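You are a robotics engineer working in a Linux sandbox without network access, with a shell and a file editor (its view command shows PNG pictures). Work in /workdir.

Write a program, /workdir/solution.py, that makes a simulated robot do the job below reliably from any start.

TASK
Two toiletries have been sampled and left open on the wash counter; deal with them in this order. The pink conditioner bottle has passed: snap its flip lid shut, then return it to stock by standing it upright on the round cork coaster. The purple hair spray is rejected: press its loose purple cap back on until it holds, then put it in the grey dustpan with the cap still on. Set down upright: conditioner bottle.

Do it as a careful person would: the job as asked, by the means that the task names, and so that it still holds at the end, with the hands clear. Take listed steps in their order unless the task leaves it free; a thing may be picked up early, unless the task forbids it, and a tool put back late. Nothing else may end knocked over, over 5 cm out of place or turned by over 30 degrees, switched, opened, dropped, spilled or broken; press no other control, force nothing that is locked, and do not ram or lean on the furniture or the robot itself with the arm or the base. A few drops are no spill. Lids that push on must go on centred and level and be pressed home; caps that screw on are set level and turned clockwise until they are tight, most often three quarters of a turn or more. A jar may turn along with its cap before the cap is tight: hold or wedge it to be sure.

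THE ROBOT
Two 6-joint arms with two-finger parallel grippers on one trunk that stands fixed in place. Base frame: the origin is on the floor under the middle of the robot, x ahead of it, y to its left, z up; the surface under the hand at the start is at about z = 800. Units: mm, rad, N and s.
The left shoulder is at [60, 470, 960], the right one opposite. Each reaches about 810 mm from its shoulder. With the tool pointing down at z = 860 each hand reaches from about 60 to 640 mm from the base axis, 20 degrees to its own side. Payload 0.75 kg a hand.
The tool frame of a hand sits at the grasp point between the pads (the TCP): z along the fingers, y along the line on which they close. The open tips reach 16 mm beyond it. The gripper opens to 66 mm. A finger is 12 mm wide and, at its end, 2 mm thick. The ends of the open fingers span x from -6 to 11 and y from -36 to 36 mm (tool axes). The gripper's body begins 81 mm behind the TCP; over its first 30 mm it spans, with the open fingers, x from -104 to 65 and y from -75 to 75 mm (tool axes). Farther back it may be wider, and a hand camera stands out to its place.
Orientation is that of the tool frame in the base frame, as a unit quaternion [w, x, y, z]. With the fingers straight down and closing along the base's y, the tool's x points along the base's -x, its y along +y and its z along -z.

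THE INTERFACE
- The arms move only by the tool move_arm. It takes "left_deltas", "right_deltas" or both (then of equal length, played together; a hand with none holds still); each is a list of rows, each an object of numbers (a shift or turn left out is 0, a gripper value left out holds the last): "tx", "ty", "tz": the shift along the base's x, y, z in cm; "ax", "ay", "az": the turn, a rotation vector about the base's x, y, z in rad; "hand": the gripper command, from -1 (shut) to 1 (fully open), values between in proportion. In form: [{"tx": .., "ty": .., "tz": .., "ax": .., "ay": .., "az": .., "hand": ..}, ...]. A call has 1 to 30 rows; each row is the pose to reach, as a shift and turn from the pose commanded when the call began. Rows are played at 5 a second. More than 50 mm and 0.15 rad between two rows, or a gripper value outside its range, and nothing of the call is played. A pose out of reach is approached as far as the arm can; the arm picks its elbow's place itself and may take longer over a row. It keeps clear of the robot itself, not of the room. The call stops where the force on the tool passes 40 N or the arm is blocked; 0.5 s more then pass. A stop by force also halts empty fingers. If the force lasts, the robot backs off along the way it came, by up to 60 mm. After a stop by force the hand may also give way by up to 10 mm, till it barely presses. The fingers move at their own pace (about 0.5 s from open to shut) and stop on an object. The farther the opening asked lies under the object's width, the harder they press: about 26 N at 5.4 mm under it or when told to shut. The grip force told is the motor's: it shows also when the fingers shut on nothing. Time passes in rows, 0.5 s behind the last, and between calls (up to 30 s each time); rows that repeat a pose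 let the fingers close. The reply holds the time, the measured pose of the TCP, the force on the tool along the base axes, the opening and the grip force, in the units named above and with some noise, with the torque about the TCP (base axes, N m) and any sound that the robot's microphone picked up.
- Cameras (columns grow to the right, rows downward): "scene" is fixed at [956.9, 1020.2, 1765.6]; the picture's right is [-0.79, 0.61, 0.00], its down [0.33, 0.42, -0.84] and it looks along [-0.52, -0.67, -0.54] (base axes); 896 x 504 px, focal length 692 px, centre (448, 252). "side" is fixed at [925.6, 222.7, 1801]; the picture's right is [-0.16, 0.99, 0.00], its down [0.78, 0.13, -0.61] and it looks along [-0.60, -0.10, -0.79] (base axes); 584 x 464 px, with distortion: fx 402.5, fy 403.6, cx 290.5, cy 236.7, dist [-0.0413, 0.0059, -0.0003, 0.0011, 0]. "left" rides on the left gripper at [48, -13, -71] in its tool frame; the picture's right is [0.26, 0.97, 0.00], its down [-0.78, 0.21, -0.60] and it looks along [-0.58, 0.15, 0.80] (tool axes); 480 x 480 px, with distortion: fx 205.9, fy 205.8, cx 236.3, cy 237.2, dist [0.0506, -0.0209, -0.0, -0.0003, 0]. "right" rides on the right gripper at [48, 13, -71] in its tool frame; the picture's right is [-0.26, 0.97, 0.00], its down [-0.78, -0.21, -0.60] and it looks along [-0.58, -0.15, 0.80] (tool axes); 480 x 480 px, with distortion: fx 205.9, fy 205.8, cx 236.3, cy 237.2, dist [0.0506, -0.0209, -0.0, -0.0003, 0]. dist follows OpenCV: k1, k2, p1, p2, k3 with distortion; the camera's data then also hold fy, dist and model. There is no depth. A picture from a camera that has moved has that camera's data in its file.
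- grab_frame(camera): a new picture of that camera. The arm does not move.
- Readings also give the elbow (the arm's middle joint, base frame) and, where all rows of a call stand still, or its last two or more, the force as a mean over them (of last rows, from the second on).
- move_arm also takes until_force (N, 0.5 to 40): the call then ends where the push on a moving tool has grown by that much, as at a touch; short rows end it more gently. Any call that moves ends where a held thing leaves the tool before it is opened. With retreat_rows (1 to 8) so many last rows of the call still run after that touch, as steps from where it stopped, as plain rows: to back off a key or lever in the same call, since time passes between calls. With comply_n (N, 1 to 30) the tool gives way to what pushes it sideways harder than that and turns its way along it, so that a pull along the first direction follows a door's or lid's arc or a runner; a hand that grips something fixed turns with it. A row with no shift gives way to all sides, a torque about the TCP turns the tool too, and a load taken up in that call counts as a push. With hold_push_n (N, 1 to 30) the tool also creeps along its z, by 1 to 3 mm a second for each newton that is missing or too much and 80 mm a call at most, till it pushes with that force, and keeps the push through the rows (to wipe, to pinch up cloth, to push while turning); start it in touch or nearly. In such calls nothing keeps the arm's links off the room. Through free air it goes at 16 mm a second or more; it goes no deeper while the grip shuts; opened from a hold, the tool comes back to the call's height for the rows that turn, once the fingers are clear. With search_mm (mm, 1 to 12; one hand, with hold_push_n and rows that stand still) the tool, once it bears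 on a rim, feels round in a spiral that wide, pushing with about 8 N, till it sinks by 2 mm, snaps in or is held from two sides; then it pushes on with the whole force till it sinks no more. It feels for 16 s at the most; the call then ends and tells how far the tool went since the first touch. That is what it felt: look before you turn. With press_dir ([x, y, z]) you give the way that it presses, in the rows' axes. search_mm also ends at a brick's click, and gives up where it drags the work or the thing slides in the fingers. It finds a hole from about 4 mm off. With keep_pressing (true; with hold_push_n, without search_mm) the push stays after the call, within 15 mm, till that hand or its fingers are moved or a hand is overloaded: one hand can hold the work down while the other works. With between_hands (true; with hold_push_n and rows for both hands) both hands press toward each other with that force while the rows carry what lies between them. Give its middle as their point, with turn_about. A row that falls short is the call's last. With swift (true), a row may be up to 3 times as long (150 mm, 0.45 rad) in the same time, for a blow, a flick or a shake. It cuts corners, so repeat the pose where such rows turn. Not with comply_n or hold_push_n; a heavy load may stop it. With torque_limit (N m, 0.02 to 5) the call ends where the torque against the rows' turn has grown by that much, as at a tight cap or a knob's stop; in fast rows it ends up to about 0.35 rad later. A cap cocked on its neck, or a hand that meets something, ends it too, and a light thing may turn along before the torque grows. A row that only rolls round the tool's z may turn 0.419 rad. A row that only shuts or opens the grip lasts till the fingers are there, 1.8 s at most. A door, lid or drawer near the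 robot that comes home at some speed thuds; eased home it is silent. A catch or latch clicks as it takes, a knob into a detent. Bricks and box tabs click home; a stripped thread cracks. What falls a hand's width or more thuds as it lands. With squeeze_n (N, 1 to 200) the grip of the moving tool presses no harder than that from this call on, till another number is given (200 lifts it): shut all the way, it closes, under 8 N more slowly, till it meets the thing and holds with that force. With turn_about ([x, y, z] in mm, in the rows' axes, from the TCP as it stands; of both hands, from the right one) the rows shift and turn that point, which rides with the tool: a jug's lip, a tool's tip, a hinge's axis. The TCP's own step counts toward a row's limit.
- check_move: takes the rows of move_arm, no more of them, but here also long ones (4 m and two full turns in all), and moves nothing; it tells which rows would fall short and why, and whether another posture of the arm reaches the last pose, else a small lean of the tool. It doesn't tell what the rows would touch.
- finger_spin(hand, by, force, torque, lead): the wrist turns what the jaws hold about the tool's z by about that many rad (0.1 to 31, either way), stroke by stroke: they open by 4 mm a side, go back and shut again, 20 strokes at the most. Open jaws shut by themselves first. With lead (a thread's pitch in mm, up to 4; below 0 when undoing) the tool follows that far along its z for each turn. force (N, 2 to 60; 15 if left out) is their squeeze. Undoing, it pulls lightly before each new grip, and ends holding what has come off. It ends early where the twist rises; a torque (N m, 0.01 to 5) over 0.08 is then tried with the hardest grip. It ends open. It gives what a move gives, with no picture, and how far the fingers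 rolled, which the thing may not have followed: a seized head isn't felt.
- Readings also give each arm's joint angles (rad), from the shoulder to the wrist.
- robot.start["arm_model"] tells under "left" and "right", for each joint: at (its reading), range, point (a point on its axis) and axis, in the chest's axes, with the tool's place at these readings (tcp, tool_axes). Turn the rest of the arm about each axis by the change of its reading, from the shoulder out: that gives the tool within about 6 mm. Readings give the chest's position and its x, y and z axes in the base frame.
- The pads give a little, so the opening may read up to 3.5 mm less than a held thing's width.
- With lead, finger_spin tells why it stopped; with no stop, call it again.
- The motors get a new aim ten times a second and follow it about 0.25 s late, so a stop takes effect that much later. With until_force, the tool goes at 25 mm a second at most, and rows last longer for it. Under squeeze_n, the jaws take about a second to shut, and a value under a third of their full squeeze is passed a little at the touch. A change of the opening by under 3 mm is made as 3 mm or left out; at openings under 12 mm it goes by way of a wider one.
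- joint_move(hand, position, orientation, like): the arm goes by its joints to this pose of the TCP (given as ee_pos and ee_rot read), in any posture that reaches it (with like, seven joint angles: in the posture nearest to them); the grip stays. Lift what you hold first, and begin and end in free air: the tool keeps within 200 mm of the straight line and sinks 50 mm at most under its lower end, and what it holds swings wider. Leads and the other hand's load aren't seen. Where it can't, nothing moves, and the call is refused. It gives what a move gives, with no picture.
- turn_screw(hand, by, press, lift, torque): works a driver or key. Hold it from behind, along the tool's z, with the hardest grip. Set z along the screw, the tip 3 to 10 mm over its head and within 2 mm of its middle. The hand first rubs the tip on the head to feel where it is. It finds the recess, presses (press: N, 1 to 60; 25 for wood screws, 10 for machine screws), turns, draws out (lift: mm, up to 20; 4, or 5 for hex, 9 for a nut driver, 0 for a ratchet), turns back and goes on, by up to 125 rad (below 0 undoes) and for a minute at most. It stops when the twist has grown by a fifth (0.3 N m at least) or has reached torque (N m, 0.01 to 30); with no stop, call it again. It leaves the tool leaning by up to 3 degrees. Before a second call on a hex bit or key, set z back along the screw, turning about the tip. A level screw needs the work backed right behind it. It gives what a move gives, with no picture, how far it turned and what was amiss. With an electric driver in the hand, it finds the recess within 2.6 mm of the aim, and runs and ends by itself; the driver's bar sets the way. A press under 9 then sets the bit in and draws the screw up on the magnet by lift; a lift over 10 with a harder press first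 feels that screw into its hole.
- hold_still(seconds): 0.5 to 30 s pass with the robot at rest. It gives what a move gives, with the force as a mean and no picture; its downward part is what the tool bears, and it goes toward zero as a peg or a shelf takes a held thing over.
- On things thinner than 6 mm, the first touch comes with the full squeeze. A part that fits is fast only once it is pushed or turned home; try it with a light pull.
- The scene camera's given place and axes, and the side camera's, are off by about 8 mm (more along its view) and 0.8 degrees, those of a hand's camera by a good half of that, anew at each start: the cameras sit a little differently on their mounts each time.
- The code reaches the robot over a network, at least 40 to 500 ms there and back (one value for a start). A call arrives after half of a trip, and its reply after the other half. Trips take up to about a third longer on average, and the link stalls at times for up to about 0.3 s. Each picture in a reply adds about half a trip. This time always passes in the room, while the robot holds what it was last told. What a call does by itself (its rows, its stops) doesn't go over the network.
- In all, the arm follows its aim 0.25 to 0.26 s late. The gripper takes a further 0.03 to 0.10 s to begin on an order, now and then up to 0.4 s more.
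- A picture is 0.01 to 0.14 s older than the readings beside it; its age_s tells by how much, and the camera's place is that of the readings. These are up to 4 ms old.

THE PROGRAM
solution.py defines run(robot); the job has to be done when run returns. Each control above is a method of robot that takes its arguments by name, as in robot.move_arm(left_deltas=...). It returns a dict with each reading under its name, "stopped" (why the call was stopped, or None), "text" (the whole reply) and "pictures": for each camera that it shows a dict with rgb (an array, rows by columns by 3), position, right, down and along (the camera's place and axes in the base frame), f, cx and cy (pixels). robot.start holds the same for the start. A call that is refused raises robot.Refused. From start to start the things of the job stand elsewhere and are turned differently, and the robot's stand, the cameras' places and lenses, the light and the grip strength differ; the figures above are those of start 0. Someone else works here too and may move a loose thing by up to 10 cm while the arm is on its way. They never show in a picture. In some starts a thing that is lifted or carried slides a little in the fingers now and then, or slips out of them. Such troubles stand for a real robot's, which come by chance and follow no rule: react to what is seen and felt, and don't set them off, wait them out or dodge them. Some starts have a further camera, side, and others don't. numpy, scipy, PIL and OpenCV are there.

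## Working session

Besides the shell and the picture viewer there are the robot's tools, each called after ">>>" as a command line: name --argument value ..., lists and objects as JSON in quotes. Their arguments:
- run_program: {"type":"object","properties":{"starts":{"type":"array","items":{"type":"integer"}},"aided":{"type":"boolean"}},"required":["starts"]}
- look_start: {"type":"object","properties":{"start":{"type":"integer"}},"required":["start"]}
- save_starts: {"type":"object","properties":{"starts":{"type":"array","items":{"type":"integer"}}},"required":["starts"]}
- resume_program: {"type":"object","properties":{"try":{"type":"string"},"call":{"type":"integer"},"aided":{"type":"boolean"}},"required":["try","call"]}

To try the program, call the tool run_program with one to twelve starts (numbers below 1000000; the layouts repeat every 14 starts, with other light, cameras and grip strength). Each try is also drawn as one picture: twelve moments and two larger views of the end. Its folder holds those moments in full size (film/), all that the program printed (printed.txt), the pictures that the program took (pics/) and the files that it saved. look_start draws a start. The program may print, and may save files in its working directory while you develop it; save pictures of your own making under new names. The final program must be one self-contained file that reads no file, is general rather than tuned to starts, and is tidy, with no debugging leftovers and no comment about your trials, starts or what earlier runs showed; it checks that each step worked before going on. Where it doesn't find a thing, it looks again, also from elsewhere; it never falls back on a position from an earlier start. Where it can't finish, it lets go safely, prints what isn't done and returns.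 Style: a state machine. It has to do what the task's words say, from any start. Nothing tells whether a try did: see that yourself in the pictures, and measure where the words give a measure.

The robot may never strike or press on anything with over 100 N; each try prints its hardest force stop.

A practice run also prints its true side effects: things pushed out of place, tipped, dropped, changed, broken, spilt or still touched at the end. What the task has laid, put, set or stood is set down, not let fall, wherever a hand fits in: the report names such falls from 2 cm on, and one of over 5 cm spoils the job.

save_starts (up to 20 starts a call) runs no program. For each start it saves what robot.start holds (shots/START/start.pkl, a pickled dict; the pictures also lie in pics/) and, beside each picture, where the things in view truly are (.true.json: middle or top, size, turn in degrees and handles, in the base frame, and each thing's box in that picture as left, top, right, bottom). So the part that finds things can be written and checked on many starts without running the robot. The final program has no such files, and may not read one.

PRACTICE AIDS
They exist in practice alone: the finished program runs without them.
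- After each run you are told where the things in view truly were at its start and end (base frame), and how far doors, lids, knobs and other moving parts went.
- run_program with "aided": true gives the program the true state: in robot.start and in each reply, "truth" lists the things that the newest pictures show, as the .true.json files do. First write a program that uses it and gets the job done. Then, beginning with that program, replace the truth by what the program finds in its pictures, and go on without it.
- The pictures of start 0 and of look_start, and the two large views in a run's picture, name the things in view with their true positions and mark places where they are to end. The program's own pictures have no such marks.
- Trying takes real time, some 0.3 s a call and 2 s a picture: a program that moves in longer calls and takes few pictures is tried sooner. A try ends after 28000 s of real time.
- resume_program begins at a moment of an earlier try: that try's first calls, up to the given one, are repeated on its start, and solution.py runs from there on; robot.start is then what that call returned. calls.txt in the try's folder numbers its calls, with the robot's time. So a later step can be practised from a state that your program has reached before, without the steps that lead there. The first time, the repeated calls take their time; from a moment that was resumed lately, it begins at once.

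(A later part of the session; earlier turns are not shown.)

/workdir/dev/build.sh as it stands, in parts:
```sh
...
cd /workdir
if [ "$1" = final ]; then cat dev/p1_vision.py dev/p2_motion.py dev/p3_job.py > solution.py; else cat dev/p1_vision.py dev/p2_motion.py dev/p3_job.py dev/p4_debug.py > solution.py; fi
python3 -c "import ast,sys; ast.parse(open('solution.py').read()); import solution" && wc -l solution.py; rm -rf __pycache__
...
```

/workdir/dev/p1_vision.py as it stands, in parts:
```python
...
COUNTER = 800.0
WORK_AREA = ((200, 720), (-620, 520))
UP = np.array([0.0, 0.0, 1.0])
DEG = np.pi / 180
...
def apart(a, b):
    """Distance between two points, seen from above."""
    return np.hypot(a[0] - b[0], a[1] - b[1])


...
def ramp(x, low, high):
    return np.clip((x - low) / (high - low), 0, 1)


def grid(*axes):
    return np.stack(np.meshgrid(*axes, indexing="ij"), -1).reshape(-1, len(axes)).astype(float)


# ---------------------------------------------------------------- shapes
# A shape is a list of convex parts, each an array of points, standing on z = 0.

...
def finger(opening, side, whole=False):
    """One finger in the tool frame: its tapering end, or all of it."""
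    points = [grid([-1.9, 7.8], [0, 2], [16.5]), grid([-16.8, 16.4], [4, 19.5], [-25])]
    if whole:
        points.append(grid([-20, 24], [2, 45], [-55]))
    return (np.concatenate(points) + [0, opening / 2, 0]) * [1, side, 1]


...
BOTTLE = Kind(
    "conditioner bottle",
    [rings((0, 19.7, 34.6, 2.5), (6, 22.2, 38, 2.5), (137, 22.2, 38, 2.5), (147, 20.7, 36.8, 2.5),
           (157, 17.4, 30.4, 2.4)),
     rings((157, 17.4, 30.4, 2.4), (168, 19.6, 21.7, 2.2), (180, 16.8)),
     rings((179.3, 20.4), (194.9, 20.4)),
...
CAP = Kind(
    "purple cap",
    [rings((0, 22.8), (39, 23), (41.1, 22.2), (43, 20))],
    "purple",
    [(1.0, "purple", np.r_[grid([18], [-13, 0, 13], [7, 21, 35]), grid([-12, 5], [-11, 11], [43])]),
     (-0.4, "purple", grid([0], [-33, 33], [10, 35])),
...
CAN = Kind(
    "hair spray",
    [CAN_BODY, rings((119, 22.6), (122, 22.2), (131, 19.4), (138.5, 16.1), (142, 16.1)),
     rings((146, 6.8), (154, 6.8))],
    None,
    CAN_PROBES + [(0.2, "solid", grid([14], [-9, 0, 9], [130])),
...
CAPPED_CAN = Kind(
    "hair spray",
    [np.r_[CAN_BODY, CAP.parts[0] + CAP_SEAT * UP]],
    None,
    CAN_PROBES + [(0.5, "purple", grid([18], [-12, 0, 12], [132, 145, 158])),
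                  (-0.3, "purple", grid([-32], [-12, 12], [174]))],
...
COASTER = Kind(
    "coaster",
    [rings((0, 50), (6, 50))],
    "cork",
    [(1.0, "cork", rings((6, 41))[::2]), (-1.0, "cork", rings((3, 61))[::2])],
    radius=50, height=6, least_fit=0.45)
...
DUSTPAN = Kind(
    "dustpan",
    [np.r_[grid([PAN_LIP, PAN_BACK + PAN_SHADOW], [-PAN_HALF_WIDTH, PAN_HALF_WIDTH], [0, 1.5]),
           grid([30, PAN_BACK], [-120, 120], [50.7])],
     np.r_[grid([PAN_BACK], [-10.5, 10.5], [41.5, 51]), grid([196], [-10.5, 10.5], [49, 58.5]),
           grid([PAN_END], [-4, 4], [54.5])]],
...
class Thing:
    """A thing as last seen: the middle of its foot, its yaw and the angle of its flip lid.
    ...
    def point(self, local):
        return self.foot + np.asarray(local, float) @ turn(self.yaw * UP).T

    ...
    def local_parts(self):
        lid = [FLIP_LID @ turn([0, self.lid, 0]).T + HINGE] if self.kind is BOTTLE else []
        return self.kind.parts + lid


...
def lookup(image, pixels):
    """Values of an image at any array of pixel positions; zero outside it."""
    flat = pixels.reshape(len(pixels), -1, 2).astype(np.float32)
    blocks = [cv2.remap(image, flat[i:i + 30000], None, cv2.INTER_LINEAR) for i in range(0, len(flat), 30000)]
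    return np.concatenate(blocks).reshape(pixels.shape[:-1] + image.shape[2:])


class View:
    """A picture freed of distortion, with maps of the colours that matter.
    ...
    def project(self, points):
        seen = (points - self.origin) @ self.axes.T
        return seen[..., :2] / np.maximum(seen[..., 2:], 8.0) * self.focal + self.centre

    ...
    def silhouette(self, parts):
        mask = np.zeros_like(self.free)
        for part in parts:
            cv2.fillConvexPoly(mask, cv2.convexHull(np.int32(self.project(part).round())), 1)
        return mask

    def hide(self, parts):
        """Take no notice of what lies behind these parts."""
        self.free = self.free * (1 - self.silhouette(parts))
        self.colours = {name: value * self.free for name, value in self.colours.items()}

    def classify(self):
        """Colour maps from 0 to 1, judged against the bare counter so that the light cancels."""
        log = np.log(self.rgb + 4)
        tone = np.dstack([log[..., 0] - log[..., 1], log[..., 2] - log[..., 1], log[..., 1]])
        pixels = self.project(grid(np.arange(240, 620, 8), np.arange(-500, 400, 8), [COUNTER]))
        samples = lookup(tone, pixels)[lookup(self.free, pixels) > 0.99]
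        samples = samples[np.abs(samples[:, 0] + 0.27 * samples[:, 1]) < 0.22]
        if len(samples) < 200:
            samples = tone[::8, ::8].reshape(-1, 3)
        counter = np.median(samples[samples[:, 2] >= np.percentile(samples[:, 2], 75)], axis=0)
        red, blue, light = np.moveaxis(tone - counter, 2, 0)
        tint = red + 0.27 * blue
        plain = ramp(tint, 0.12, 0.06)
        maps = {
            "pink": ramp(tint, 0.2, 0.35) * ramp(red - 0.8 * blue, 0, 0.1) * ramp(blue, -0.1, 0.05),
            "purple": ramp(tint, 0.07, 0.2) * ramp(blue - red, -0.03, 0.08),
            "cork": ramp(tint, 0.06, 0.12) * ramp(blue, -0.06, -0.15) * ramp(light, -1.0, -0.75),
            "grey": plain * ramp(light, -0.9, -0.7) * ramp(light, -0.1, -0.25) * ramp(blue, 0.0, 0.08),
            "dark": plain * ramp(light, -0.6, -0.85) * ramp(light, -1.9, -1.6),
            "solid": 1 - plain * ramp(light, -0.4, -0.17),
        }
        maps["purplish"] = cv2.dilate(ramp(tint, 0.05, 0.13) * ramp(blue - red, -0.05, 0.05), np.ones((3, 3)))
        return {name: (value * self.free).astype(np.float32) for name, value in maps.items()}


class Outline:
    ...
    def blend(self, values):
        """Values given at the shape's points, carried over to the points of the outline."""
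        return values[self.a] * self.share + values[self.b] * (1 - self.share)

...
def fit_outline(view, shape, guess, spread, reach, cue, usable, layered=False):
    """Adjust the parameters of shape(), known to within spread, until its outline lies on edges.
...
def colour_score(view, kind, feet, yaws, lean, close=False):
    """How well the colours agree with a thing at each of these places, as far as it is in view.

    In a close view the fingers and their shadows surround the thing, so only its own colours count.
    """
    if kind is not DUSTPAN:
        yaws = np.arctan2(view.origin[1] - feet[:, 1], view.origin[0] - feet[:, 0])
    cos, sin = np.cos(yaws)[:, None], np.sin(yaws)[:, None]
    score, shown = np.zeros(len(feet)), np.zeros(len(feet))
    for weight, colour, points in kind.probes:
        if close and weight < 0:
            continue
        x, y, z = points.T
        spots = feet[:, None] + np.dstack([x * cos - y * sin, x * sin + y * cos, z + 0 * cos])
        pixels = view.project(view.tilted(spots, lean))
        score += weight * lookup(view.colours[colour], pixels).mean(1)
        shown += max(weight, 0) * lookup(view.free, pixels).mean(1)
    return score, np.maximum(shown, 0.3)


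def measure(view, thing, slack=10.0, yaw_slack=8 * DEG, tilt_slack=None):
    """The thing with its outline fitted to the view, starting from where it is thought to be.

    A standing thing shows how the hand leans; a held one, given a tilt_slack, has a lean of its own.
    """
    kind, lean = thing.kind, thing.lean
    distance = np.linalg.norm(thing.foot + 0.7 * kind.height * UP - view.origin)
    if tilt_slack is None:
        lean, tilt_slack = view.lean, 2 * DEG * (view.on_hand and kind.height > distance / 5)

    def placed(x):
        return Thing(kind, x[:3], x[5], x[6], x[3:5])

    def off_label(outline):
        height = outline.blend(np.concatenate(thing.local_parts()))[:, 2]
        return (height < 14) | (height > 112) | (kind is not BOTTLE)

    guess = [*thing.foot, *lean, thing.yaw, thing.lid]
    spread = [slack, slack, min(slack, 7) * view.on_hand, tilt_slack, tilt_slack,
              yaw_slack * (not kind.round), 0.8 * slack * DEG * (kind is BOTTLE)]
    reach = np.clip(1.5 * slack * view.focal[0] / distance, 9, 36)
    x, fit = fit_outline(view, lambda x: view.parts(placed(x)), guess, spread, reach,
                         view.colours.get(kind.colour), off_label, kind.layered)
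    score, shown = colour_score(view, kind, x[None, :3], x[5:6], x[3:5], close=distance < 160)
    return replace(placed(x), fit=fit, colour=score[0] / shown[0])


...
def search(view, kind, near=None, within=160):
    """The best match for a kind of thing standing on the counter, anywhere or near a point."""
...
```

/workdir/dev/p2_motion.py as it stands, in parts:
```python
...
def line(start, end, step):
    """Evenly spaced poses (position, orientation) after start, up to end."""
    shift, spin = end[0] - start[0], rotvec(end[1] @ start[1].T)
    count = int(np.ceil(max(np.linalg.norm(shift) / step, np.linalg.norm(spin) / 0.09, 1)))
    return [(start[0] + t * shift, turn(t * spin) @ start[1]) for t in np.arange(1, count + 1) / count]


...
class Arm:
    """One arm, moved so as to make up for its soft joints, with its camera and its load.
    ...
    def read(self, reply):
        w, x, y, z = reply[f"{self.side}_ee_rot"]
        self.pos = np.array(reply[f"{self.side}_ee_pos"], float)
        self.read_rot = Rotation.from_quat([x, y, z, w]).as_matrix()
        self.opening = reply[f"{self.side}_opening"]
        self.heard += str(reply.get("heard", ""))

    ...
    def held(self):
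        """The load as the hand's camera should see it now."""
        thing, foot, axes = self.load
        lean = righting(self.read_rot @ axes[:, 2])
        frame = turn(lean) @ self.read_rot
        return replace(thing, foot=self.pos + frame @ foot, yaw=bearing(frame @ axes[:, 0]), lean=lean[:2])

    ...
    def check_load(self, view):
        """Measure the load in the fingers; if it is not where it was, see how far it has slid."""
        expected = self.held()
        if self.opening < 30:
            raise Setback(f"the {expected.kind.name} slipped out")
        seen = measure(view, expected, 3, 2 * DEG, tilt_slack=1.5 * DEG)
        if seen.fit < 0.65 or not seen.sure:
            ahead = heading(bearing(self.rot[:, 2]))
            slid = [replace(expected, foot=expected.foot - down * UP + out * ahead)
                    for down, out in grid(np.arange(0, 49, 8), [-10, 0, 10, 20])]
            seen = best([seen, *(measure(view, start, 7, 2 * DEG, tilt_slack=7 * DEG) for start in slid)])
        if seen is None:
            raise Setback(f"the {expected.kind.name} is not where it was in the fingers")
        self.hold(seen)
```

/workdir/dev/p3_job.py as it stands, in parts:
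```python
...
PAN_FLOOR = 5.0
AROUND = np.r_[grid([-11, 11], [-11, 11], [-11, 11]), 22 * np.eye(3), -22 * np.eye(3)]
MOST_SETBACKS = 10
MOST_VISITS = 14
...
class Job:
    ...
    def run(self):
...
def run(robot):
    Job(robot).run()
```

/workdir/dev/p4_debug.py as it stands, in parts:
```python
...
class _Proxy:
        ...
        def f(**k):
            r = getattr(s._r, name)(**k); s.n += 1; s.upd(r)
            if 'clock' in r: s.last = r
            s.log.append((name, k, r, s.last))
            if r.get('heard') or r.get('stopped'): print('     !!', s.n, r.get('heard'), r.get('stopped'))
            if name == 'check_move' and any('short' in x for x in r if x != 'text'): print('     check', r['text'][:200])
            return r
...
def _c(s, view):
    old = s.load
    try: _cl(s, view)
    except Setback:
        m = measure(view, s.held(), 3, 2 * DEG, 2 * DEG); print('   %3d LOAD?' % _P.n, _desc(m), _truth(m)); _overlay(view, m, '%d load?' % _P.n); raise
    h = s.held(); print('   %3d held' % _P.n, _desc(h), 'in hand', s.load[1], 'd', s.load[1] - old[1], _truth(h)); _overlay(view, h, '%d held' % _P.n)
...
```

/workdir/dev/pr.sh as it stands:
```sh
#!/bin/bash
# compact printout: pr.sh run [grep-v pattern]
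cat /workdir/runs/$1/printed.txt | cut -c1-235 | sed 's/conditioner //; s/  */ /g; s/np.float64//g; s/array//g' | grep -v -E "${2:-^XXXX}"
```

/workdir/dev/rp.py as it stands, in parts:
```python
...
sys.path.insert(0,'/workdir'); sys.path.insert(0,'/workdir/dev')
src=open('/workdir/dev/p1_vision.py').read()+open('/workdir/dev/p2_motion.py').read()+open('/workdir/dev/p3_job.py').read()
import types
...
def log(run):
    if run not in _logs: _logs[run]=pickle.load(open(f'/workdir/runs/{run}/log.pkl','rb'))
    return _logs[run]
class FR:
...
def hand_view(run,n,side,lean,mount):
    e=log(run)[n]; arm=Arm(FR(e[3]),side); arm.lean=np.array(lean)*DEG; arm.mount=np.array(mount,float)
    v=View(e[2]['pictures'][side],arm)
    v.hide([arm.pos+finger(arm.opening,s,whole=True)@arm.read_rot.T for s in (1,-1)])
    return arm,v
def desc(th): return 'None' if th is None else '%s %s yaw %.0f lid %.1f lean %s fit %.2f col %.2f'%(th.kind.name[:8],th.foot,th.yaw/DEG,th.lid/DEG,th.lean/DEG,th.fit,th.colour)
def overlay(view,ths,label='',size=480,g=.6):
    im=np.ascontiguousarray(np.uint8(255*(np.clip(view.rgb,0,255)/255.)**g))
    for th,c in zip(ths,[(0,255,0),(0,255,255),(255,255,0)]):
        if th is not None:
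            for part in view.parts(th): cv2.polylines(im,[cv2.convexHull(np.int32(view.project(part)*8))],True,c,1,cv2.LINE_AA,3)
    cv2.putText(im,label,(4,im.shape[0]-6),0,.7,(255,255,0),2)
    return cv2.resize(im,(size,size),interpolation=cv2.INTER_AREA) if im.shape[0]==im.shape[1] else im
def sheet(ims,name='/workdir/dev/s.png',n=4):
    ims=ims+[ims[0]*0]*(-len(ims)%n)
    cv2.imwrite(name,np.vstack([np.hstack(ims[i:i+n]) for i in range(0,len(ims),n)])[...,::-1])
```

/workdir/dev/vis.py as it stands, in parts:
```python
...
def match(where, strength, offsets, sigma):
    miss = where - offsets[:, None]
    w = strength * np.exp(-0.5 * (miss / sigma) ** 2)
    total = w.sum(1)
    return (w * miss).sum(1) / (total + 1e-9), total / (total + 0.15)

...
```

```bash
cd /workdir; dev/pr.sh 016_start2 marks | cut -c1-200 | grep -E ' see (bottle|coaster)|^[a-z]|mount' | sed -n '20,50p'; dev/pr.sh 016_start5 marks | cut -c1-200 | sed -n '/^fit_cap/,/^press_cap/p' | head -30; cd dev; cat > t23.py <<'E'
from rp import *
ims=[]
def show(run,n,side,lean,mount,known):
    arm,v=hand_view(run,n,side,lean,mount)
    m=measure(v,known); print(run,n,desc(m)); s=search(v,known.kind,known.foot,190); print('   search',desc(s))
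    ims.extend([overlay(v,[known,m,s],'%s %d'%(run[-6:],n)),np.uint8(255*np.dstack([v.colours['pink'],v.colours['purple'],v.colours['solid']*.5]))])
show('016_start7',4,'left',[0,0],[5.8,-.1,.2],Thing(BOTTLE,np.array([480,120,800.]),0,120*DEG))
show('016_start3',7,'left',[3,-4],[7.6,-1.6,-11.9],Thing(BOTTLE,np.array([482,70.5,799.8]),2*DEG,121*DEG))
show('016_start2',119,'right',[-1.7,-1.3],[0,0,0],Thing(CAP,np.array([356.8,-95,799.3])))
show('016_start2',80,'left',[1,0],[0,0,0],Thing(BOTTLE,np.array([356,317,800.]))) if log('016_start2')[80][0]=='grab_frame' else None
sheet(ims,n=4)
E
python3 t23.py
```

```text
 mount left [-0.6 0.9 -3.3] 0.84
take_bottle
 45 see bottle [529.9 264.9 792.9] yaw 359 lid 3.9 lean [-0.7 0. ] fit 0.75 col 1.00 true [530. 270. 897.] err [-0.1 -5.1 -6.6] tilt 0 yaw 0 lid -0.0
 47 see bottle [528.5 269.4 792.6] yaw 359 lid -1.1 lean [0.8 0.7] fit 0.75 col 1.00 true [530. 270. 897.] err [-1.5 -0.6 -6.9] tilt 0 yaw 0 lid -0.0
 49 see bottle [528.7 266.7 795.4] yaw 359 lid -2.7 lean [0.6 2.1] fit 0.61 col 0.80 true [530. 270. 897.] err [-1.3 -3.3 -4.1] tilt 0 yaw 0 lid -0.0
 51 see bottle [528.2 268.6 795.4] yaw 359 lid -0.6 lean [-1.3 1.3] fit 0.65 col 0.80 true [530. 270. 897.] err [-1.8 -1.4 -4.1] tilt 0 yaw 0 lid -0.0
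stand_bottle
inspect_bottle
 80 see bottle [388.6 302.4 795. ] yaw 116 lid -10.3 lean [ 1. -0.1] fit 0.55 col 0.55 true [356. 317. 903.] err [ 32.6 -14.6 -10.5] tilt 0 yaw 2 lid -0.0
 81 see coaster [360. 324.7 801.4] yaw 0 lid 0.0 lean [ 1. -0.1] fit 0.80 col 0.82 true [350. 320. 803.] err [10. 4.7 1.4] tilt 0
take_bottle
 87 see bottle [351.8 308.5 805.3] yaw 179 lid 1.9 lean [-0.1 0.9] fit 0.81 col 1.00 true [356. 317. 903.] err [-4.2 -8.5 -0.2] tilt 0 yaw 2 lid -0.0
setback: the bottle has moved
inspect_bottle
 89 see bottle [392. 301.4 793.6] yaw 117 lid -7.3 lean [ 1.2 -0.6] fit 0.54 col 0.55 true [356. 317. 903.] err [ 36. -15.6 -11.9] tilt 0 yaw 2 lid -0.0
 90 see coaster [362. 326.6 803.6] yaw 0 lid 0.0 lean [ 1.2 -0.6] fit 0.79 col 0.82 true [350. 320. 803.] err [12. 6.6 3.6] tilt 0
take_bottle
 96 see bottle [353.4 309.6 804.3] yaw 2 lid 2.9 lean [0. 0.9] fit 0.82 col 0.99 true [356. 317. 903.] err [-2.6 -7.4 -1.2] tilt 0 yaw 2 lid -0.0
setback: the bottle has moved
inspect_bottle
 98 see bottle [382.7 302.7 802. ] yaw 126 lid -2.4 lean [-0.7 -1.2] fit 0.56 col 0.60 true [356. 317. 903.] err [ 26.7 -14.3 -3.5] tilt 0 yaw 2 lid -0.0
 99 see coaster [365.7 317.2 806.1] yaw 0 lid 0.0 lean [-0.7 -1.2] fit 0.82 col 0.89 true [350. 320. 803.] err [15.7 -2.8 6.1] tilt 0
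inspect_spray
 mount right [ 0.3 -0.3 6.1] 0.84
take_cap
setback: the purple cap has moved
inspect_spray
take_cap
fit_cap
press_cap
inspect_spray
fit_cap
 97 r move [ 85.3 -78.8 171.6] to [ 426.1 -361.4 1017.7] yaw -3 pitch 42 err [ 0.3 -1.1 -2.3] [-0.1 0.3 -0.2] F [-10.9, -3.3, -2.9] op 43.9 t 146.7
 98 held purple cap [ 426.3 -361.9 991.6] yaw -7 lid 0.0 lean [-1.9 -1.7] fit 0.77 col 0.97 in hand [17. -0.9 19.7] d [-1.3 -0.2 0.9] true [ 427. -362. 1014.] err [-0.7 0.1 -0.9] tilt 4
 98 see hair spray [ 445.1 -362. 780.3] yaw 0 lid 0.0 lean [-2.5 -5.3] fit 0.59 col 0.59 true [ 422. -358. 877.] err [ 23.1 -4. -19.7] tilt 0
 99 r move [ 17.6 -1. -17.6] to [ 443.7 -362.4 1000.1] yaw -3 pitch 41 err [-1.2 -0.9 -1.3] [-0.2 0.2 -0.2] F [-11.0, -2.0, -1.3] op 43.9 t 149.2
 100 held purple cap [ 443.5 -362.4 973.7] yaw -7 lid 0.0 lean [-2.2 -5.8] fit 0.76 col 0.94 in hand [17.7 -0.5 19.6] d [ 0.6 0.4 -0.1] true [ 443. -362. 996.] err [ 0.5 -0.4 -0.8] tilt 8
 100 see hair spray [ 447.2 -362.6 780.6] yaw 0 lid 0.0 lean [-2.9 -9.1] fit 0.59 col 0.57 true [ 422. -358. 877.] err [ 25.2 -4.6 -19.4] tilt 0
 101 r move [ 3.1 -0.7 -23.9] to [ 446.8 -363.1 976.2] yaw -2 pitch 42 err [-0.6 -0.5 3.2] [ 0.5 -0.4 -0.2] F [-2.8, 1.3, 10.1] op 43.9 t 151.6
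 102 held purple cap [ 446.4 -363.5 949.7] yaw -7 lid 0.0 lean [-3.6 -8.7] fit 0.79 col 0.85 in hand [17.9 -0.8 19.6] d [ 0.3 -0.3 -0. ] true [ 445. -363. 972.] err [ 1.4 -0.5 -0.8] tilt 11
 102 see hair spray [ 428.5 -358. 797.9] yaw 0 lid 0.0 lean [-4.4 -6.7] fit 0.71 col 0.50 true [ 422. -358. 877.] err [ 6.5 -0. -2.1] tilt 0
the hair spray has moved
fit_cap
 104 r move [-15.3 5. 42.5] to [ 431.5 -358.1 1018.7] yaw 8 pitch 41 err [ 2.7 -0.6 -0.7] [-0.2 0.1 0.3] F [0.8, 2.7, -8.6] op 43.9 t 154.4
 105 held purple cap [ 431. -358.8 992.7] yaw 3 lid 0.0 lean [-4.5 -8. ] fit 0.80 col 0.97 in hand [18. -0.8 18.7] d [ 0.1 0.1 -0.8] true [ 430. -358. 1013.] err [ 1. -0.8 1.2] tilt 9
 105 see hair spray [ 429.3 -358.6 801.3] yaw 0 lid 0.0 lean [-3.7 -4.8] fit 0.79 col 0.44 true [ 422. -358. 877.] err [ 7.3 -0.6 1.3] tilt 0
 106 r move [ -2.8 1.6 -26.4] to [ 428.7 -356.5 992.3] yaw 8 pitch 42 err [-1.1 1.5 -1. ] [-0. 0.5 0.3] F [0.1, -0.8, 6.2] op 43.9 t 156.7
 107 held purple cap [ 427.7 -357. 965.6] yaw 3 lid 0.0 lean [-3.2 -4.7] fit 0.77 col 0.92 in hand [18.7 -0.8 19.1] d [ 0.7 -0. 0.4] true [ 427. -356. 986.] err [ 0.7 -1. 1.1] tilt 7
 107 see hair spray [ 430.9 -358.9 800.8] yaw 0 lid 0.0 lean [-3.4 -6. ] fit 0.73 col 0.39 true [ 422. -358. 877.] err [ 8.9 -0.9 0.8] tilt 0
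 108 r move [ 3.4 -2.5 -14.8] to [ 432.1 -359. 977.5] yaw 7 pitch 42 err [ 0.2 -0.6 -0. ] [-0. -0.3 -0.7] F [0.6, 1.9, 7.2] op 45.4 t 158.8
 109 held purple cap [ 430.5 -359.1 951.2] yaw 2 lid 0.0 lean [-3.6 -8.3] fit 0.76 col 0.72 in hand [19.6 -0.1 17.6] d [ 0.9 0.7 -1.5] true [ 430. -358. 971.] err [ 0.5 -1.1 1.7] tilt 8
 109 see hair spray [ 422.8 -358.7 800.2] yaw 0 lid 0.0 lean [-3.6 -1.7] fit 0.72 col 0.81 true [ 422. -358. 877.] err [ 0.8 -0.7 0.2] tilt 0
 110 r move [-8.3 1.2 -1.2] to [ 423.8 -357.8 976.3] yaw 8 pitch 45 err [-0.5 0.8 -0.2] [0.2 0.2 0.2] F [12.1, 2.7, -1.0] op 46.2 t 161.0
 111 held purple cap [ 422.1 -358.1 950.4] yaw 3 lid 0.0 lean [-3.8 -3. ] fit 0.76 col 0.85 in hand [19.8 -0.2 16.8] d [ 0.2 -0.1 -0.8] true [ 423. -357. 970.] err [-0.9 -1.1 1.9] tilt 1
 111 see hair spray [ 422.8 -360.1 799.8] yaw 0 lid 0.0 lean [-4.1 -1.8] fit 0.77 col 1.00 true [ 422. -358. 877.] err [ 0.8 -2.1 -0.2] tilt 0
 112 r press [ 1.8 -3.1 -25.2] to [ 425.6 -360.9 951.1] yaw 7 pitch 46 err [ 1.1 -1.1 2.9] [ 0.1 -0.6 0.1] F [-1.3, 2.5, 10.0] op 46.2 t 164.3
press_cap
016_start7 4 conditio [487.5 119.5 800.2] yaw 1 lid 120.5 lean [-0.1  0.8] fit 0.79 col 0.75
   search conditio [618.7  62.4 792.4] yaw 94 lid -5.3 lean [-0.9 -0.5] fit 0.58 col 0.59
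016_start3 7 conditio [483.9  59.1 791.9] yaw 3 lid 124.8 lean [ 2.5 -3.5] fit 0.27 col -0.03
   search None
016_start2 119 purple c [351.1 -94.7 803.2] yaw 0 lid 0.0 lean [-0.9 -2. ] fit 0.69 col 0.89
   search purple c [ 463.  -185.7  806.7] yaw 0 lid 0.0 lean [-2.6 -0.7] fit 0.73 col 0.77
016_start2 80 conditio [354.7 314.3 806.4] yaw 5 lid -0.6 lean [-0.8  0.9] fit 0.77 col 0.55
   search conditio [388.8 304.  799.9] yaw 114 lid -9.0 lean [ 1.2 -2.1] fit 0.55 col 0.58
```

View /workdir/dev/s.png

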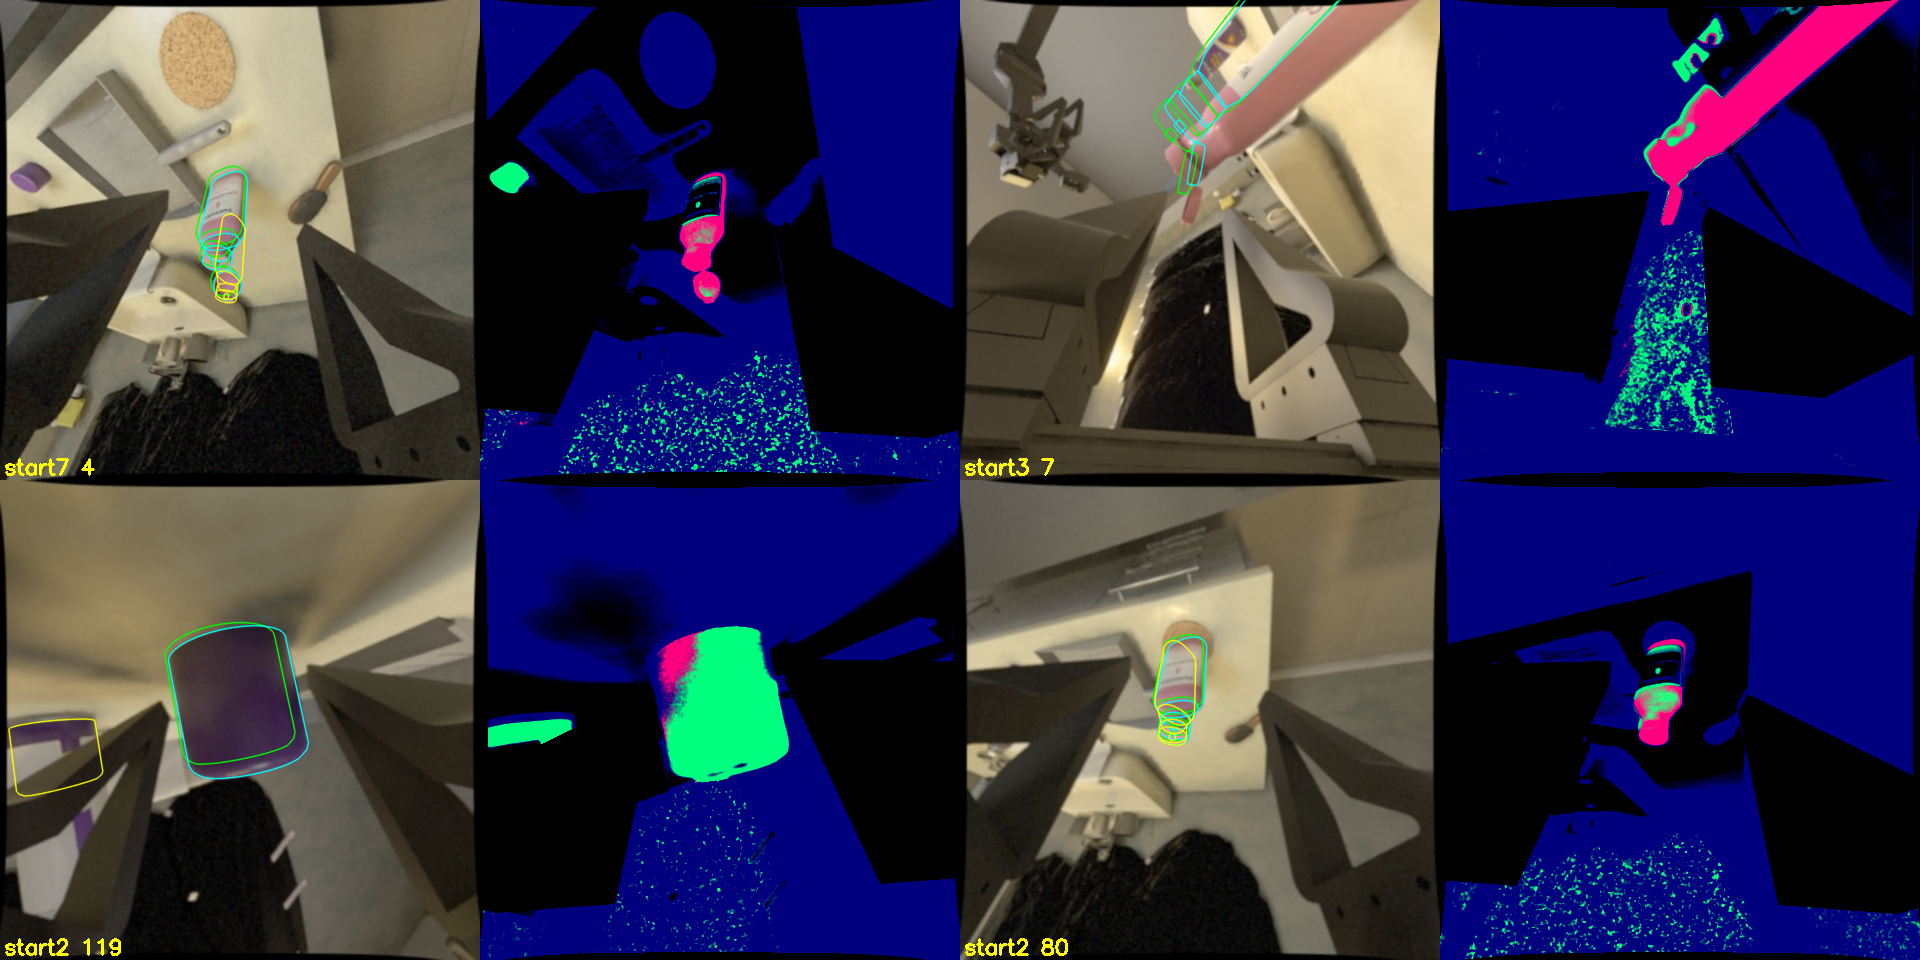

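```bash
cd /workdir/dev; cat > reg.py <<'E'
"""regression cases from printed.txt + log.pkl"""
import re,glob,os,pickle,numpy as np
DEG=np.pi/180
def nums(s): return np.array([float(x) for x in s.split()])
PAT=re.compile(r'\s*(\d+) (see|LOST|held) ([a-z +]+?) \[(.*?)\] yaw (\S+) lid (\S+) lean \[(.*?)\] fit (\S+) col (\S+)')
TN={'conditioner bottle': ('conditioner bottle', 97.5), 'purple cap': ('lid', 21.5), 'hair spray': ('hair spray can', 77), 'coaster': ('coaster', 3), 'dustpan': ('dustpan', 5)}
def cases(run):
    L=pickle.load(open(f'/workdir/runs/{run}/log.pkl','rb')); out=[]
    state=None; mount={'left':np.zeros(3),'right':np.zeros(3)}; lean={'left':np.zeros(2),'right':np.zeros(2)}; known={}; held=None
    for ln in open(f'/workdir/runs/{run}/printed.txt'):
        if re.match(r'^[a-z_]+$',ln.strip()) and ln[0]!=' ': state=ln.strip()
        m=re.match(r'\s*mount (\w+) \[(.*?)\]',ln)
        if m: mount[m[1]]=nums(m[2])
        m=PAT.match(ln)
        if not m: continue
        n=int(m[1]); th=dict(kind=m[3],foot=nums(m[4]),yaw=float(m[5])*DEG,lid=float(m[6])*DEG,lean=nums(m[7])*DEG,fit=float(m[8]),colour=float(m[9]))
        if L[n][0]!='grab_frame': continue
        side=L[n][1]['camera']
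        name=m[3].replace('+cap','')
        tr=None
        t=re.search(r'true \[(.*?)\] err',ln)
        if t:
            tr=dict(foot=nums(t[1])-[0,0,TN[name][1]])
            y=re.search(r'tilt \S+ yaw (\S+) lid (\S+)',ln)
            if y: tr.update(yaw=float(y[1])*DEG,lid=float(y[2])*DEG if y[2]!='None' else 0)
        c=dict(run=run,n=n,side=side,state=state,what=m[2],got=th,true=tr,known=known.get(name),lean=lean[side],mount=mount[side],held=held[1] if held and held[0]==n and m[2]!='held' else None,
               picture=L[n][2]['pictures'][side],reading={k:v for k,v in L[n][3].items() if k not in('pictures','truth','text')},others={k:v for k,v in known.items() if k!=name})
        out.append(c)
        if m[2]=='held': held=(n,th)
        if m[2]=='see': known[name]=th; lean[side]=th['lean']
    return out
if __name__=='__main__':
    import sys
    os.makedirs('cases',exist_ok=True)
    for pat in sys.argv[1:]:
        for d in sorted(glob.glob('/workdir/runs/'+pat)):
            r=os.path.basename(d); c=cases(r); pickle.dump(c,open(f'cases/{r}.pkl','wb')); print(r,len(c))
E
python3 reg.py '013_*' '014_*' '015_*' '016_*'
cat >> rp.py <<'E'
KINDS={'conditioner bottle':BOTTLE,'purple cap':CAP,'hair spray':CAN,'hair spray+cap':CAPPED_CAN,'coaster':COASTER,'dustpan':DUSTPAN}
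def mk(d): return None if d is None else Thing(KINDS[d['kind']],d['foot'].copy(),d['yaw'],d['lid'],d['lean'].copy(),d['fit'],d['colour'])
def all_cases(pat='*'):
    import glob
    return [c for f in sorted(glob.glob(f'/workdir/dev/cases/{pat}.pkl')) for c in pickle.load(open(f,'rb'))]
def case_view(c,lean=None):
    side=c['side']; arm=Arm(FR(c['reading']),side); arm.lean=c['lean'] if lean is None else lean; arm.mount=c['mount']
    v=View(c['picture'],arm)
    v.hide([arm.pos+finger(arm.opening,s,whole=True)@arm.read_rot.T for s in (1,-1)])
    if c['held']: v.hide(v.parts(mk(c['held'])))
    return arm,v
E
cat > t24.py <<'E'
from rp import *
import matplotlib
E
python3 t24.py 2>&1 | tail -1; cat > t24.py <<'E'
from rp import *
# tone distribution of bottle (non-label) and cap pixels
def tones(v):
    log=np.log(v.rgb+4); tone=np.dstack([log[...,0]-log[...,1],log[...,2]-log[...,1],log[...,1]])
    pixels=v.project(grid(np.arange(240,620,8),np.arange(-500,400,8),[COUNTER]))
    samples=lookup(tone,pixels)[lookup(v.free,pixels)>.99]; samples=samples[np.abs(samples[:,0]+.27*samples[:,1])<.22]
    if len(samples)<200: samples=tone[::8,::8].reshape(-1,3)
    return tone-np.median(samples[samples[:,2]>=np.percentile(samples[:,2],75)],axis=0)
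im=np.full((700,1400,3),255,np.uint8); rng=np.random.default_rng(0)
for c in all_cases():
    th=mk(c['got'])
    if th.fit<.7 or th.kind not in(BOTTLE,CAP): continue
    arm,v=case_view(c); t=tones(v)
    parts=v.parts(th)[1:] if th.kind is BOTTLE else v.parts(th)
    m=cv2.erode(v.silhouette(parts)*v.free,np.ones((5,5)))>0
    p=t[m]
    if len(p)<20: continue
    for r,b,l in p[rng.integers(len(p),size=40)]:
        col=(255,0,0) if th.kind is BOTTLE else (0,0,255)
        cv2.circle(im,(int(200+r*500),int(550-b*500)),1,col,-1)
        cv2.circle(im,(int(1050+(b-r)*400),int(100-l*200)),1,col,-1)
for k in np.arange(-.4,1.1,.2):
    cv2.putText(im,'%.1f'%k,(int(200+k*500),690),0,.4,(0,0,0)); cv2.putText(im,'%.1f'%k,(0,int(550-k*500)),0,.4,(0,0,0))
    cv2.putText(im,'%.1f'%(k-.2),(int(1050+(k-.2)*400),690),0,.4,(0,0,0))
for l in np.arange(-3,.6,.5): cv2.putText(im,'%.1f'%l,(760,int(100-l*200)),0,.4,(0,0,0))
cv2.line(im,(200,550),(700,50),(0,160,0)); cv2.line(im,(1050,0),(1050,700),(0,160,0))
cv2.imwrite('s.png',im[...,::-1])
E
python3 t24.py
```

```text
013_start0 89
014_start0 0
014_start1 0
015_start0 55
015_start1 59
016_start2 77
016_start3 53
016_start4 29
016_start5 53
016_start6 62
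016_start7 51
ModuleNotFoundError: No module named 'matplotlib'
```

View /workdir/dev/s.png

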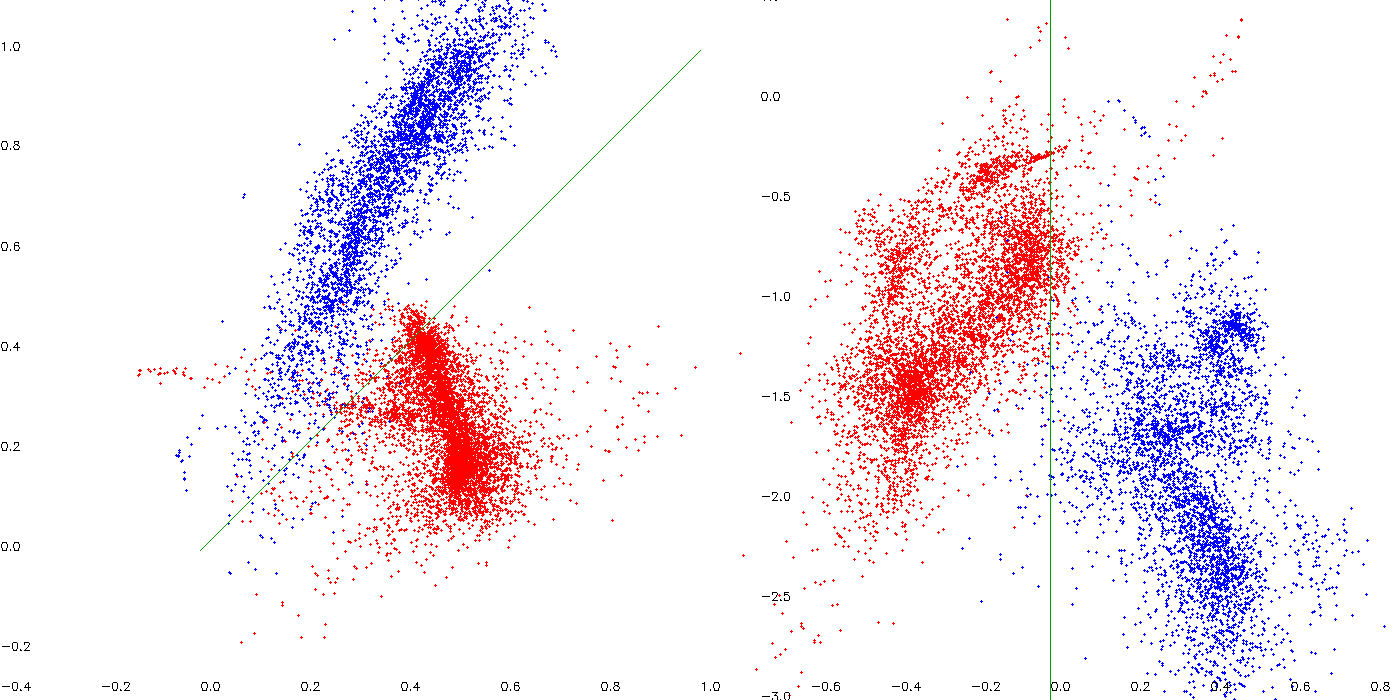

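```bash
cd /workdir/dev; cp p1_vision.py p1_old.py; python3 - <<'E'
import re
s=open('p1_vision.py').read()
s=s.replace('''        maps = {
            "pink": ramp(tint, 0.2, 0.35) * ramp(red - 0.8 * blue, 0, 0.1) * ramp(blue, -0.1, 0.05),
            "purple": ramp(tint, 0.07, 0.2) * ramp(blue - red, -0.03, 0.08),
''','''        pink = ramp(tint, 0.2, 0.35) * ramp(blue - red - 0.22 * light, 0.35, 0.25) * ramp(blue, -0.1, 0.05)
        maps = {
            "pink": pink,
            "purple": ramp(tint, 0.07, 0.2) * ramp(blue - red, -0.06, 0.06) * (1 - pink),
''')
old=s[s.index('def measure('):]
new='''def pink_covered(view, bottle):
    """The share of the pink at and around a bottle's silhouette that lies inside it."""
    inside = view.silhouette(view.parts(bottle))
    size = 1 + 2 * int(0.6 * np.sqrt(inside.sum()))
    around = cv2.blur(inside, (size, size)) > 1e-5
    pink = view.colours["pink"]
    return (pink * cv2.dilate(inside, np.ones((5, 5)))).sum() / (pink[around].sum() + 1)


def measure(view, thing, slack=10.0, yaw_slack=8 * DEG, tilt_slack=2 * DEG, held=False):
    """The thing with its outline fitted to the view, starting from where it is thought to be.

    A standing thing shows how the hand leans; a held one has a lean of its own.
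    """
    kind = thing.kind
    distance = np.linalg.norm(thing.foot + 0.7 * kind.height * UP - view.origin)
    tilt_slack *= view.on_hand and kind.height > distance / 5

    def placed(x):
        return Thing(kind, x[:3], x[5], x[6], x[3:5])

    def off_label(outline):
        height = outline.blend(np.concatenate(thing.local_parts()))[:, 2]
        return (height < 14) | (height > 112) | (kind is not BOTTLE)

    guess = [*thing.foot, *(thing.lean if held else view.lean), thing.yaw, thing.lid]
    spread = [slack, slack, min(slack, 7) * view.on_hand, tilt_slack, tilt_slack,
              yaw_slack * (not kind.round), 0.8 * slack * DEG * (kind is BOTTLE)]
    reach = np.clip(1.5 * slack * view.focal[0] / distance, 9, 36)
    x, fit = fit_outline(view, lambda x: view.parts(placed(x)), guess, spread, reach,
                         view.colours.get(kind.colour), off_label, kind.layered)
    score, shown = colour_score(view, kind, x[None, :3], x[5:6], x[3:5], close=distance < 160)
    colour = score[0] / max(shown[0], 0.3 if distance < 160 else 0.7)
    if kind is BOTTLE:
        colour *= pink_covered(view, placed(x))
    return replace(placed(x), fit=fit, colour=colour)


def best(matches):
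    return max((m for m in matches if m and m.sure), key=lambda m: m.fit ** 2 * m.colour, default=None)


def with_lid_found(view, bottle):
    """The bottle with the hinge side and lid angle that best explain the pink around its top."""
    gain = (view.colours["pink"] - 0.4 * view.free) * (1 - view.silhouette(view.parts(bottle)[:-1]))
    options = [replace(bottle, yaw=bottle.yaw + spin, lid=lid)
               for spin, lid in grid([0, np.pi], np.arange(0, 151, 6) * DEG)]
    gains = np.array([(gain * view.silhouette(view.parts(option)[-1:])).sum() for option in options])
    return options[np.argmax(gains)]


def colour_peaks(view, kind, places, spacing):
    """The few places (x, y, z, yaw), some way apart, at which the colours agree best with a thing."""
    if len(places) == 0:
        return
    score, shown = colour_score(view, kind, places[:, :3], places[:, 3], view.lean)
    scores = score / np.sqrt(np.maximum(shown, 0.3))
    least = max(0.2, 0.5 * scores.max())
    for _ in range(4):
        if scores.max() >= least:
            peak = places[np.argmax(scores)]
            scores[np.linalg.norm(places[:, :3] - peak[:3], axis=1) < spacing] = 0
            yield Thing(kind, peak[:3], peak[3])


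def bottle_matches(view, foot):
    """Matches for a bottle near a place, turned any way and with its lid at any angle."""
    bodies = [measure(view, Thing(BOTTLE, foot, yaw), yaw_slack=20 * DEG) for yaw in np.arange(0, 180, 45) * DEG]
    bodies = sorted(bodies, key=lambda body: -body.fit)[:2]
    return [measure(view, with_lid_found(view, body), yaw_slack=10 * DEG) for body in bodies]


def search(view, kind, near=None, within=160):
    """The best match for a kind of thing standing on the counter, anywhere or near a point."""
    step = 12 if kind is DUSTPAN else 5
    yaws = np.arange(0, 360, 12) * DEG if kind is DUSTPAN else [0]
    places = grid(np.arange(*WORK_AREA[0], step), np.arange(*WORK_AREA[1], step), [COUNTER], yaws)
    if near is not None:
        places = places[apart(places.T, near) < within]
    peaks = list(colour_peaks(view, kind, places, 25))
    if kind is not BOTTLE:
        return best(measure(view, peak, yaw_slack=15 * DEG) for peak in peaks)
    match = best(match for peak in peaks for match in bottle_matches(view, peak.foot))
    return match and best([match, *bottle_matches(view, np.r_[match.foot[:2], COUNTER])])


def remeasure(view, known, loosely):
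    """The best match for a thing close to its known place; loosely, when the hand has come far."""
    yaw_slack = (8 if known.lid > 22 * DEG else 2) * DEG
    tilt_slack = (2 if loosely else 1) * DEG
    seen = best(measure(view, known, slack, yaw_slack, tilt_slack) for slack in (3.5, 10))
    if seen is None or seen.fit < (0.76 if loosely else 0.66):
        span = np.arange(-32, 33, 4)
        places = np.r_[known.foot, known.yaw] + grid(span, span, span, [0])
        feet = [*(known.foot + AROUND), *(peak.foot for peak in colour_peaks(view, known.kind, places, 12))]
        seen = best([seen, *(measure(view, replace(known, foot=foot), 10, yaw_slack, tilt_slack) for foot in feet)])
    if seen and known.kind is BOTTLE and seen.fit < 0.75:
        seen = best([seen, measure(view, with_lid_found(view, seen), 3.5, yaw_slack, tilt_slack)])
    return seen
'''
s=s.replace(old,new)
s=s.replace("    return score, np.maximum(shown, 0.3)\n","    return score, shown\n")
s=s.replace('''    return np.stack(np.meshgrid(*axes, indexing="ij"), -1).reshape(-1, len(axes)).astype(float)
''','''    return np.stack(np.meshgrid(*axes, indexing="ij"), -1).reshape(-1, len(axes)).astype(float)


AROUND = np.r_[grid([-11, 11], [-11, 11], [-11, 11]), 22 * np.eye(3), -22 * np.eye(3)]
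''')
open('p1_vision.py','w').write(s)
s=open('p2_motion.py').read()
s=s.replace("measure(view, expected, 3, 2 * DEG, tilt_slack=1.5 * DEG)","measure(view, expected, 3, 2 * DEG, 1.5 * DEG, held=True)").replace("measure(view, start, 7, 2 * DEG, tilt_slack=7 * DEG)","measure(view, start, 7, 2 * DEG, 7 * DEG, held=True)")
open('p2_motion.py','w').write(s)
s=open('p3_job.py').read()
s=s.replace("AROUND = np.r_[grid([-11, 11], [-11, 11], [-11, 11]), 22 * np.eye(3), -22 * np.eye(3)]\n","")
open('p3_job.py','w').write(s)
s=open('p4_debug.py').read()
s=s.replace("measure(view, s.held(), 3, 2 * DEG, 2 * DEG)","measure(view, s.held(), 3, 2 * DEG, 2 * DEG, True)")
open('p4_debug.py','w').write(s)
E
cat > t25.py <<'E'
# lookout searches on logged views
from rp import *
import time,sys
from collections import defaultdict
R=defaultdict(list)
for c in all_cases(sys.argv[1] if len(sys.argv)>1 else '*'):
    if not c['state'].startswith('inspect') or c['what']!='see' or not c['true']: continue
    arm,v=case_view(c); k=KINDS[c['got']['kind']]
    if k in (COASTER,DUSTPAN):
        for o in c['others'].values():
            o=mk(o)
            if o.kind.height>100: v.hide(v.parts(replace(o,lean=None)))
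    kinds=(CAN,CAPPED_CAN) if k.name=='hair spray' else (k,)
    t=time.time(); f=best(search(v,kk,c['true']['foot']+[30,30,0],190) for kk in kinds); f=f and best([f,measure(v,f)]); t=time.time()-t
    e=f and f.foot-c['true']['foot']
    bad=f is None or np.hypot(*e[:2])>22 or f.kind is not k or f.fit<k.least_fit+.15
    if f and k is BOTTLE: bad|=abs(np.sin(f.yaw-c['true']['yaw']))>.17 or abs(f.lid-c['true']['lid'])>12*DEG
    if f: R[k.name].append((f.fit,f.colour,t))
    if bad: print(c['run'],c['n'],desc(f),'err',e,c['true'].get('yaw',0)/DEG,c['true'].get('lid',0)/DEG)
np.set_printoptions(precision=2)
for k,v in R.items(): print(k,len(v),np.min(v,0),np.median(v,0))
E
python3 t25.py
```

```text
013_start0 59 conditio [528.7  62.1 793.4] yaw 177 lid 12.4 lean [-1.1  3.6] fit 0.80 col 0.89 err [-1.3 -7.9 -6.1] 1.0 -0.0
015_start0 165 hair spr [424.9 -36.8 806.4] yaw 0 lid 0.0 lean [3.3 0.4] fit 0.83 col 0.66 err [13.9 20.2  2.4] 0.0 0.0
016_start4 51 dustpan [407.1 -11.2 802. ] yaw 95 lid 0.0 lean [-0.5  0.1] fit 0.44 col 0.63 err [-12.9   8.8   2. ] 0.0 0.0
016_start4 55 conditio [533.6 122.6 793.5] yaw 359 lid 14.0 lean [ 0.3 -1.2] fit 0.80 col 0.89 err [ 3.6  2.6 -6. ] -1.0 -0.0
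016_start4 65 conditio [531.5 123.7 793.6] yaw 359 lid 14.3 lean [ 0.5 -1. ] fit 0.78 col 0.90 err [ 1.5  3.7 -5.9] -1.0 -0.0
016_start4 75 conditio [532.2 123.6 793. ] yaw 359 lid 15.4 lean [ 0.5 -1. ] fit 0.79 col 0.89 err [ 2.2  3.6 -6.5] -1.0 -0.0
016_start6 43 dustpan [353.1  14.  798.7] yaw 88 lid 0.0 lean [2.5 1.6] fit 0.70 col 0.87 err [-16.9 -16.   -1.3] 0.0 0.0
016_start6 78 conditio [281.1 194.4 809.6] yaw -3 lid -1.5 lean [1.8 1. ] fit 0.74 col 0.94 err [-12.9 -19.6   4.1] -1.0 -0.0
016_start6 79 coaster [287.3 199.9 801. ] yaw 0 lid 0.0 lean [2.1 1.2] fit 0.86 col 0.93 err [-12.7 -20.1   1. ] 0.0 0.0
conditioner bottle 38 [0.71 0.75 0.41] [0.78 0.9  0.42]
coaster 27 [0.79 0.55 0.02] [0.84 1.   0.02]
dustpan 44 [0.44 0.6  0.1 ] [0.73 0.96 0.1 ]
hair spray 25 [0.76 0.51 0.08] [0.82 0.83 0.09]
purple cap 12 [0.86 0.98 0.01] [0.87 1.   0.01]
```

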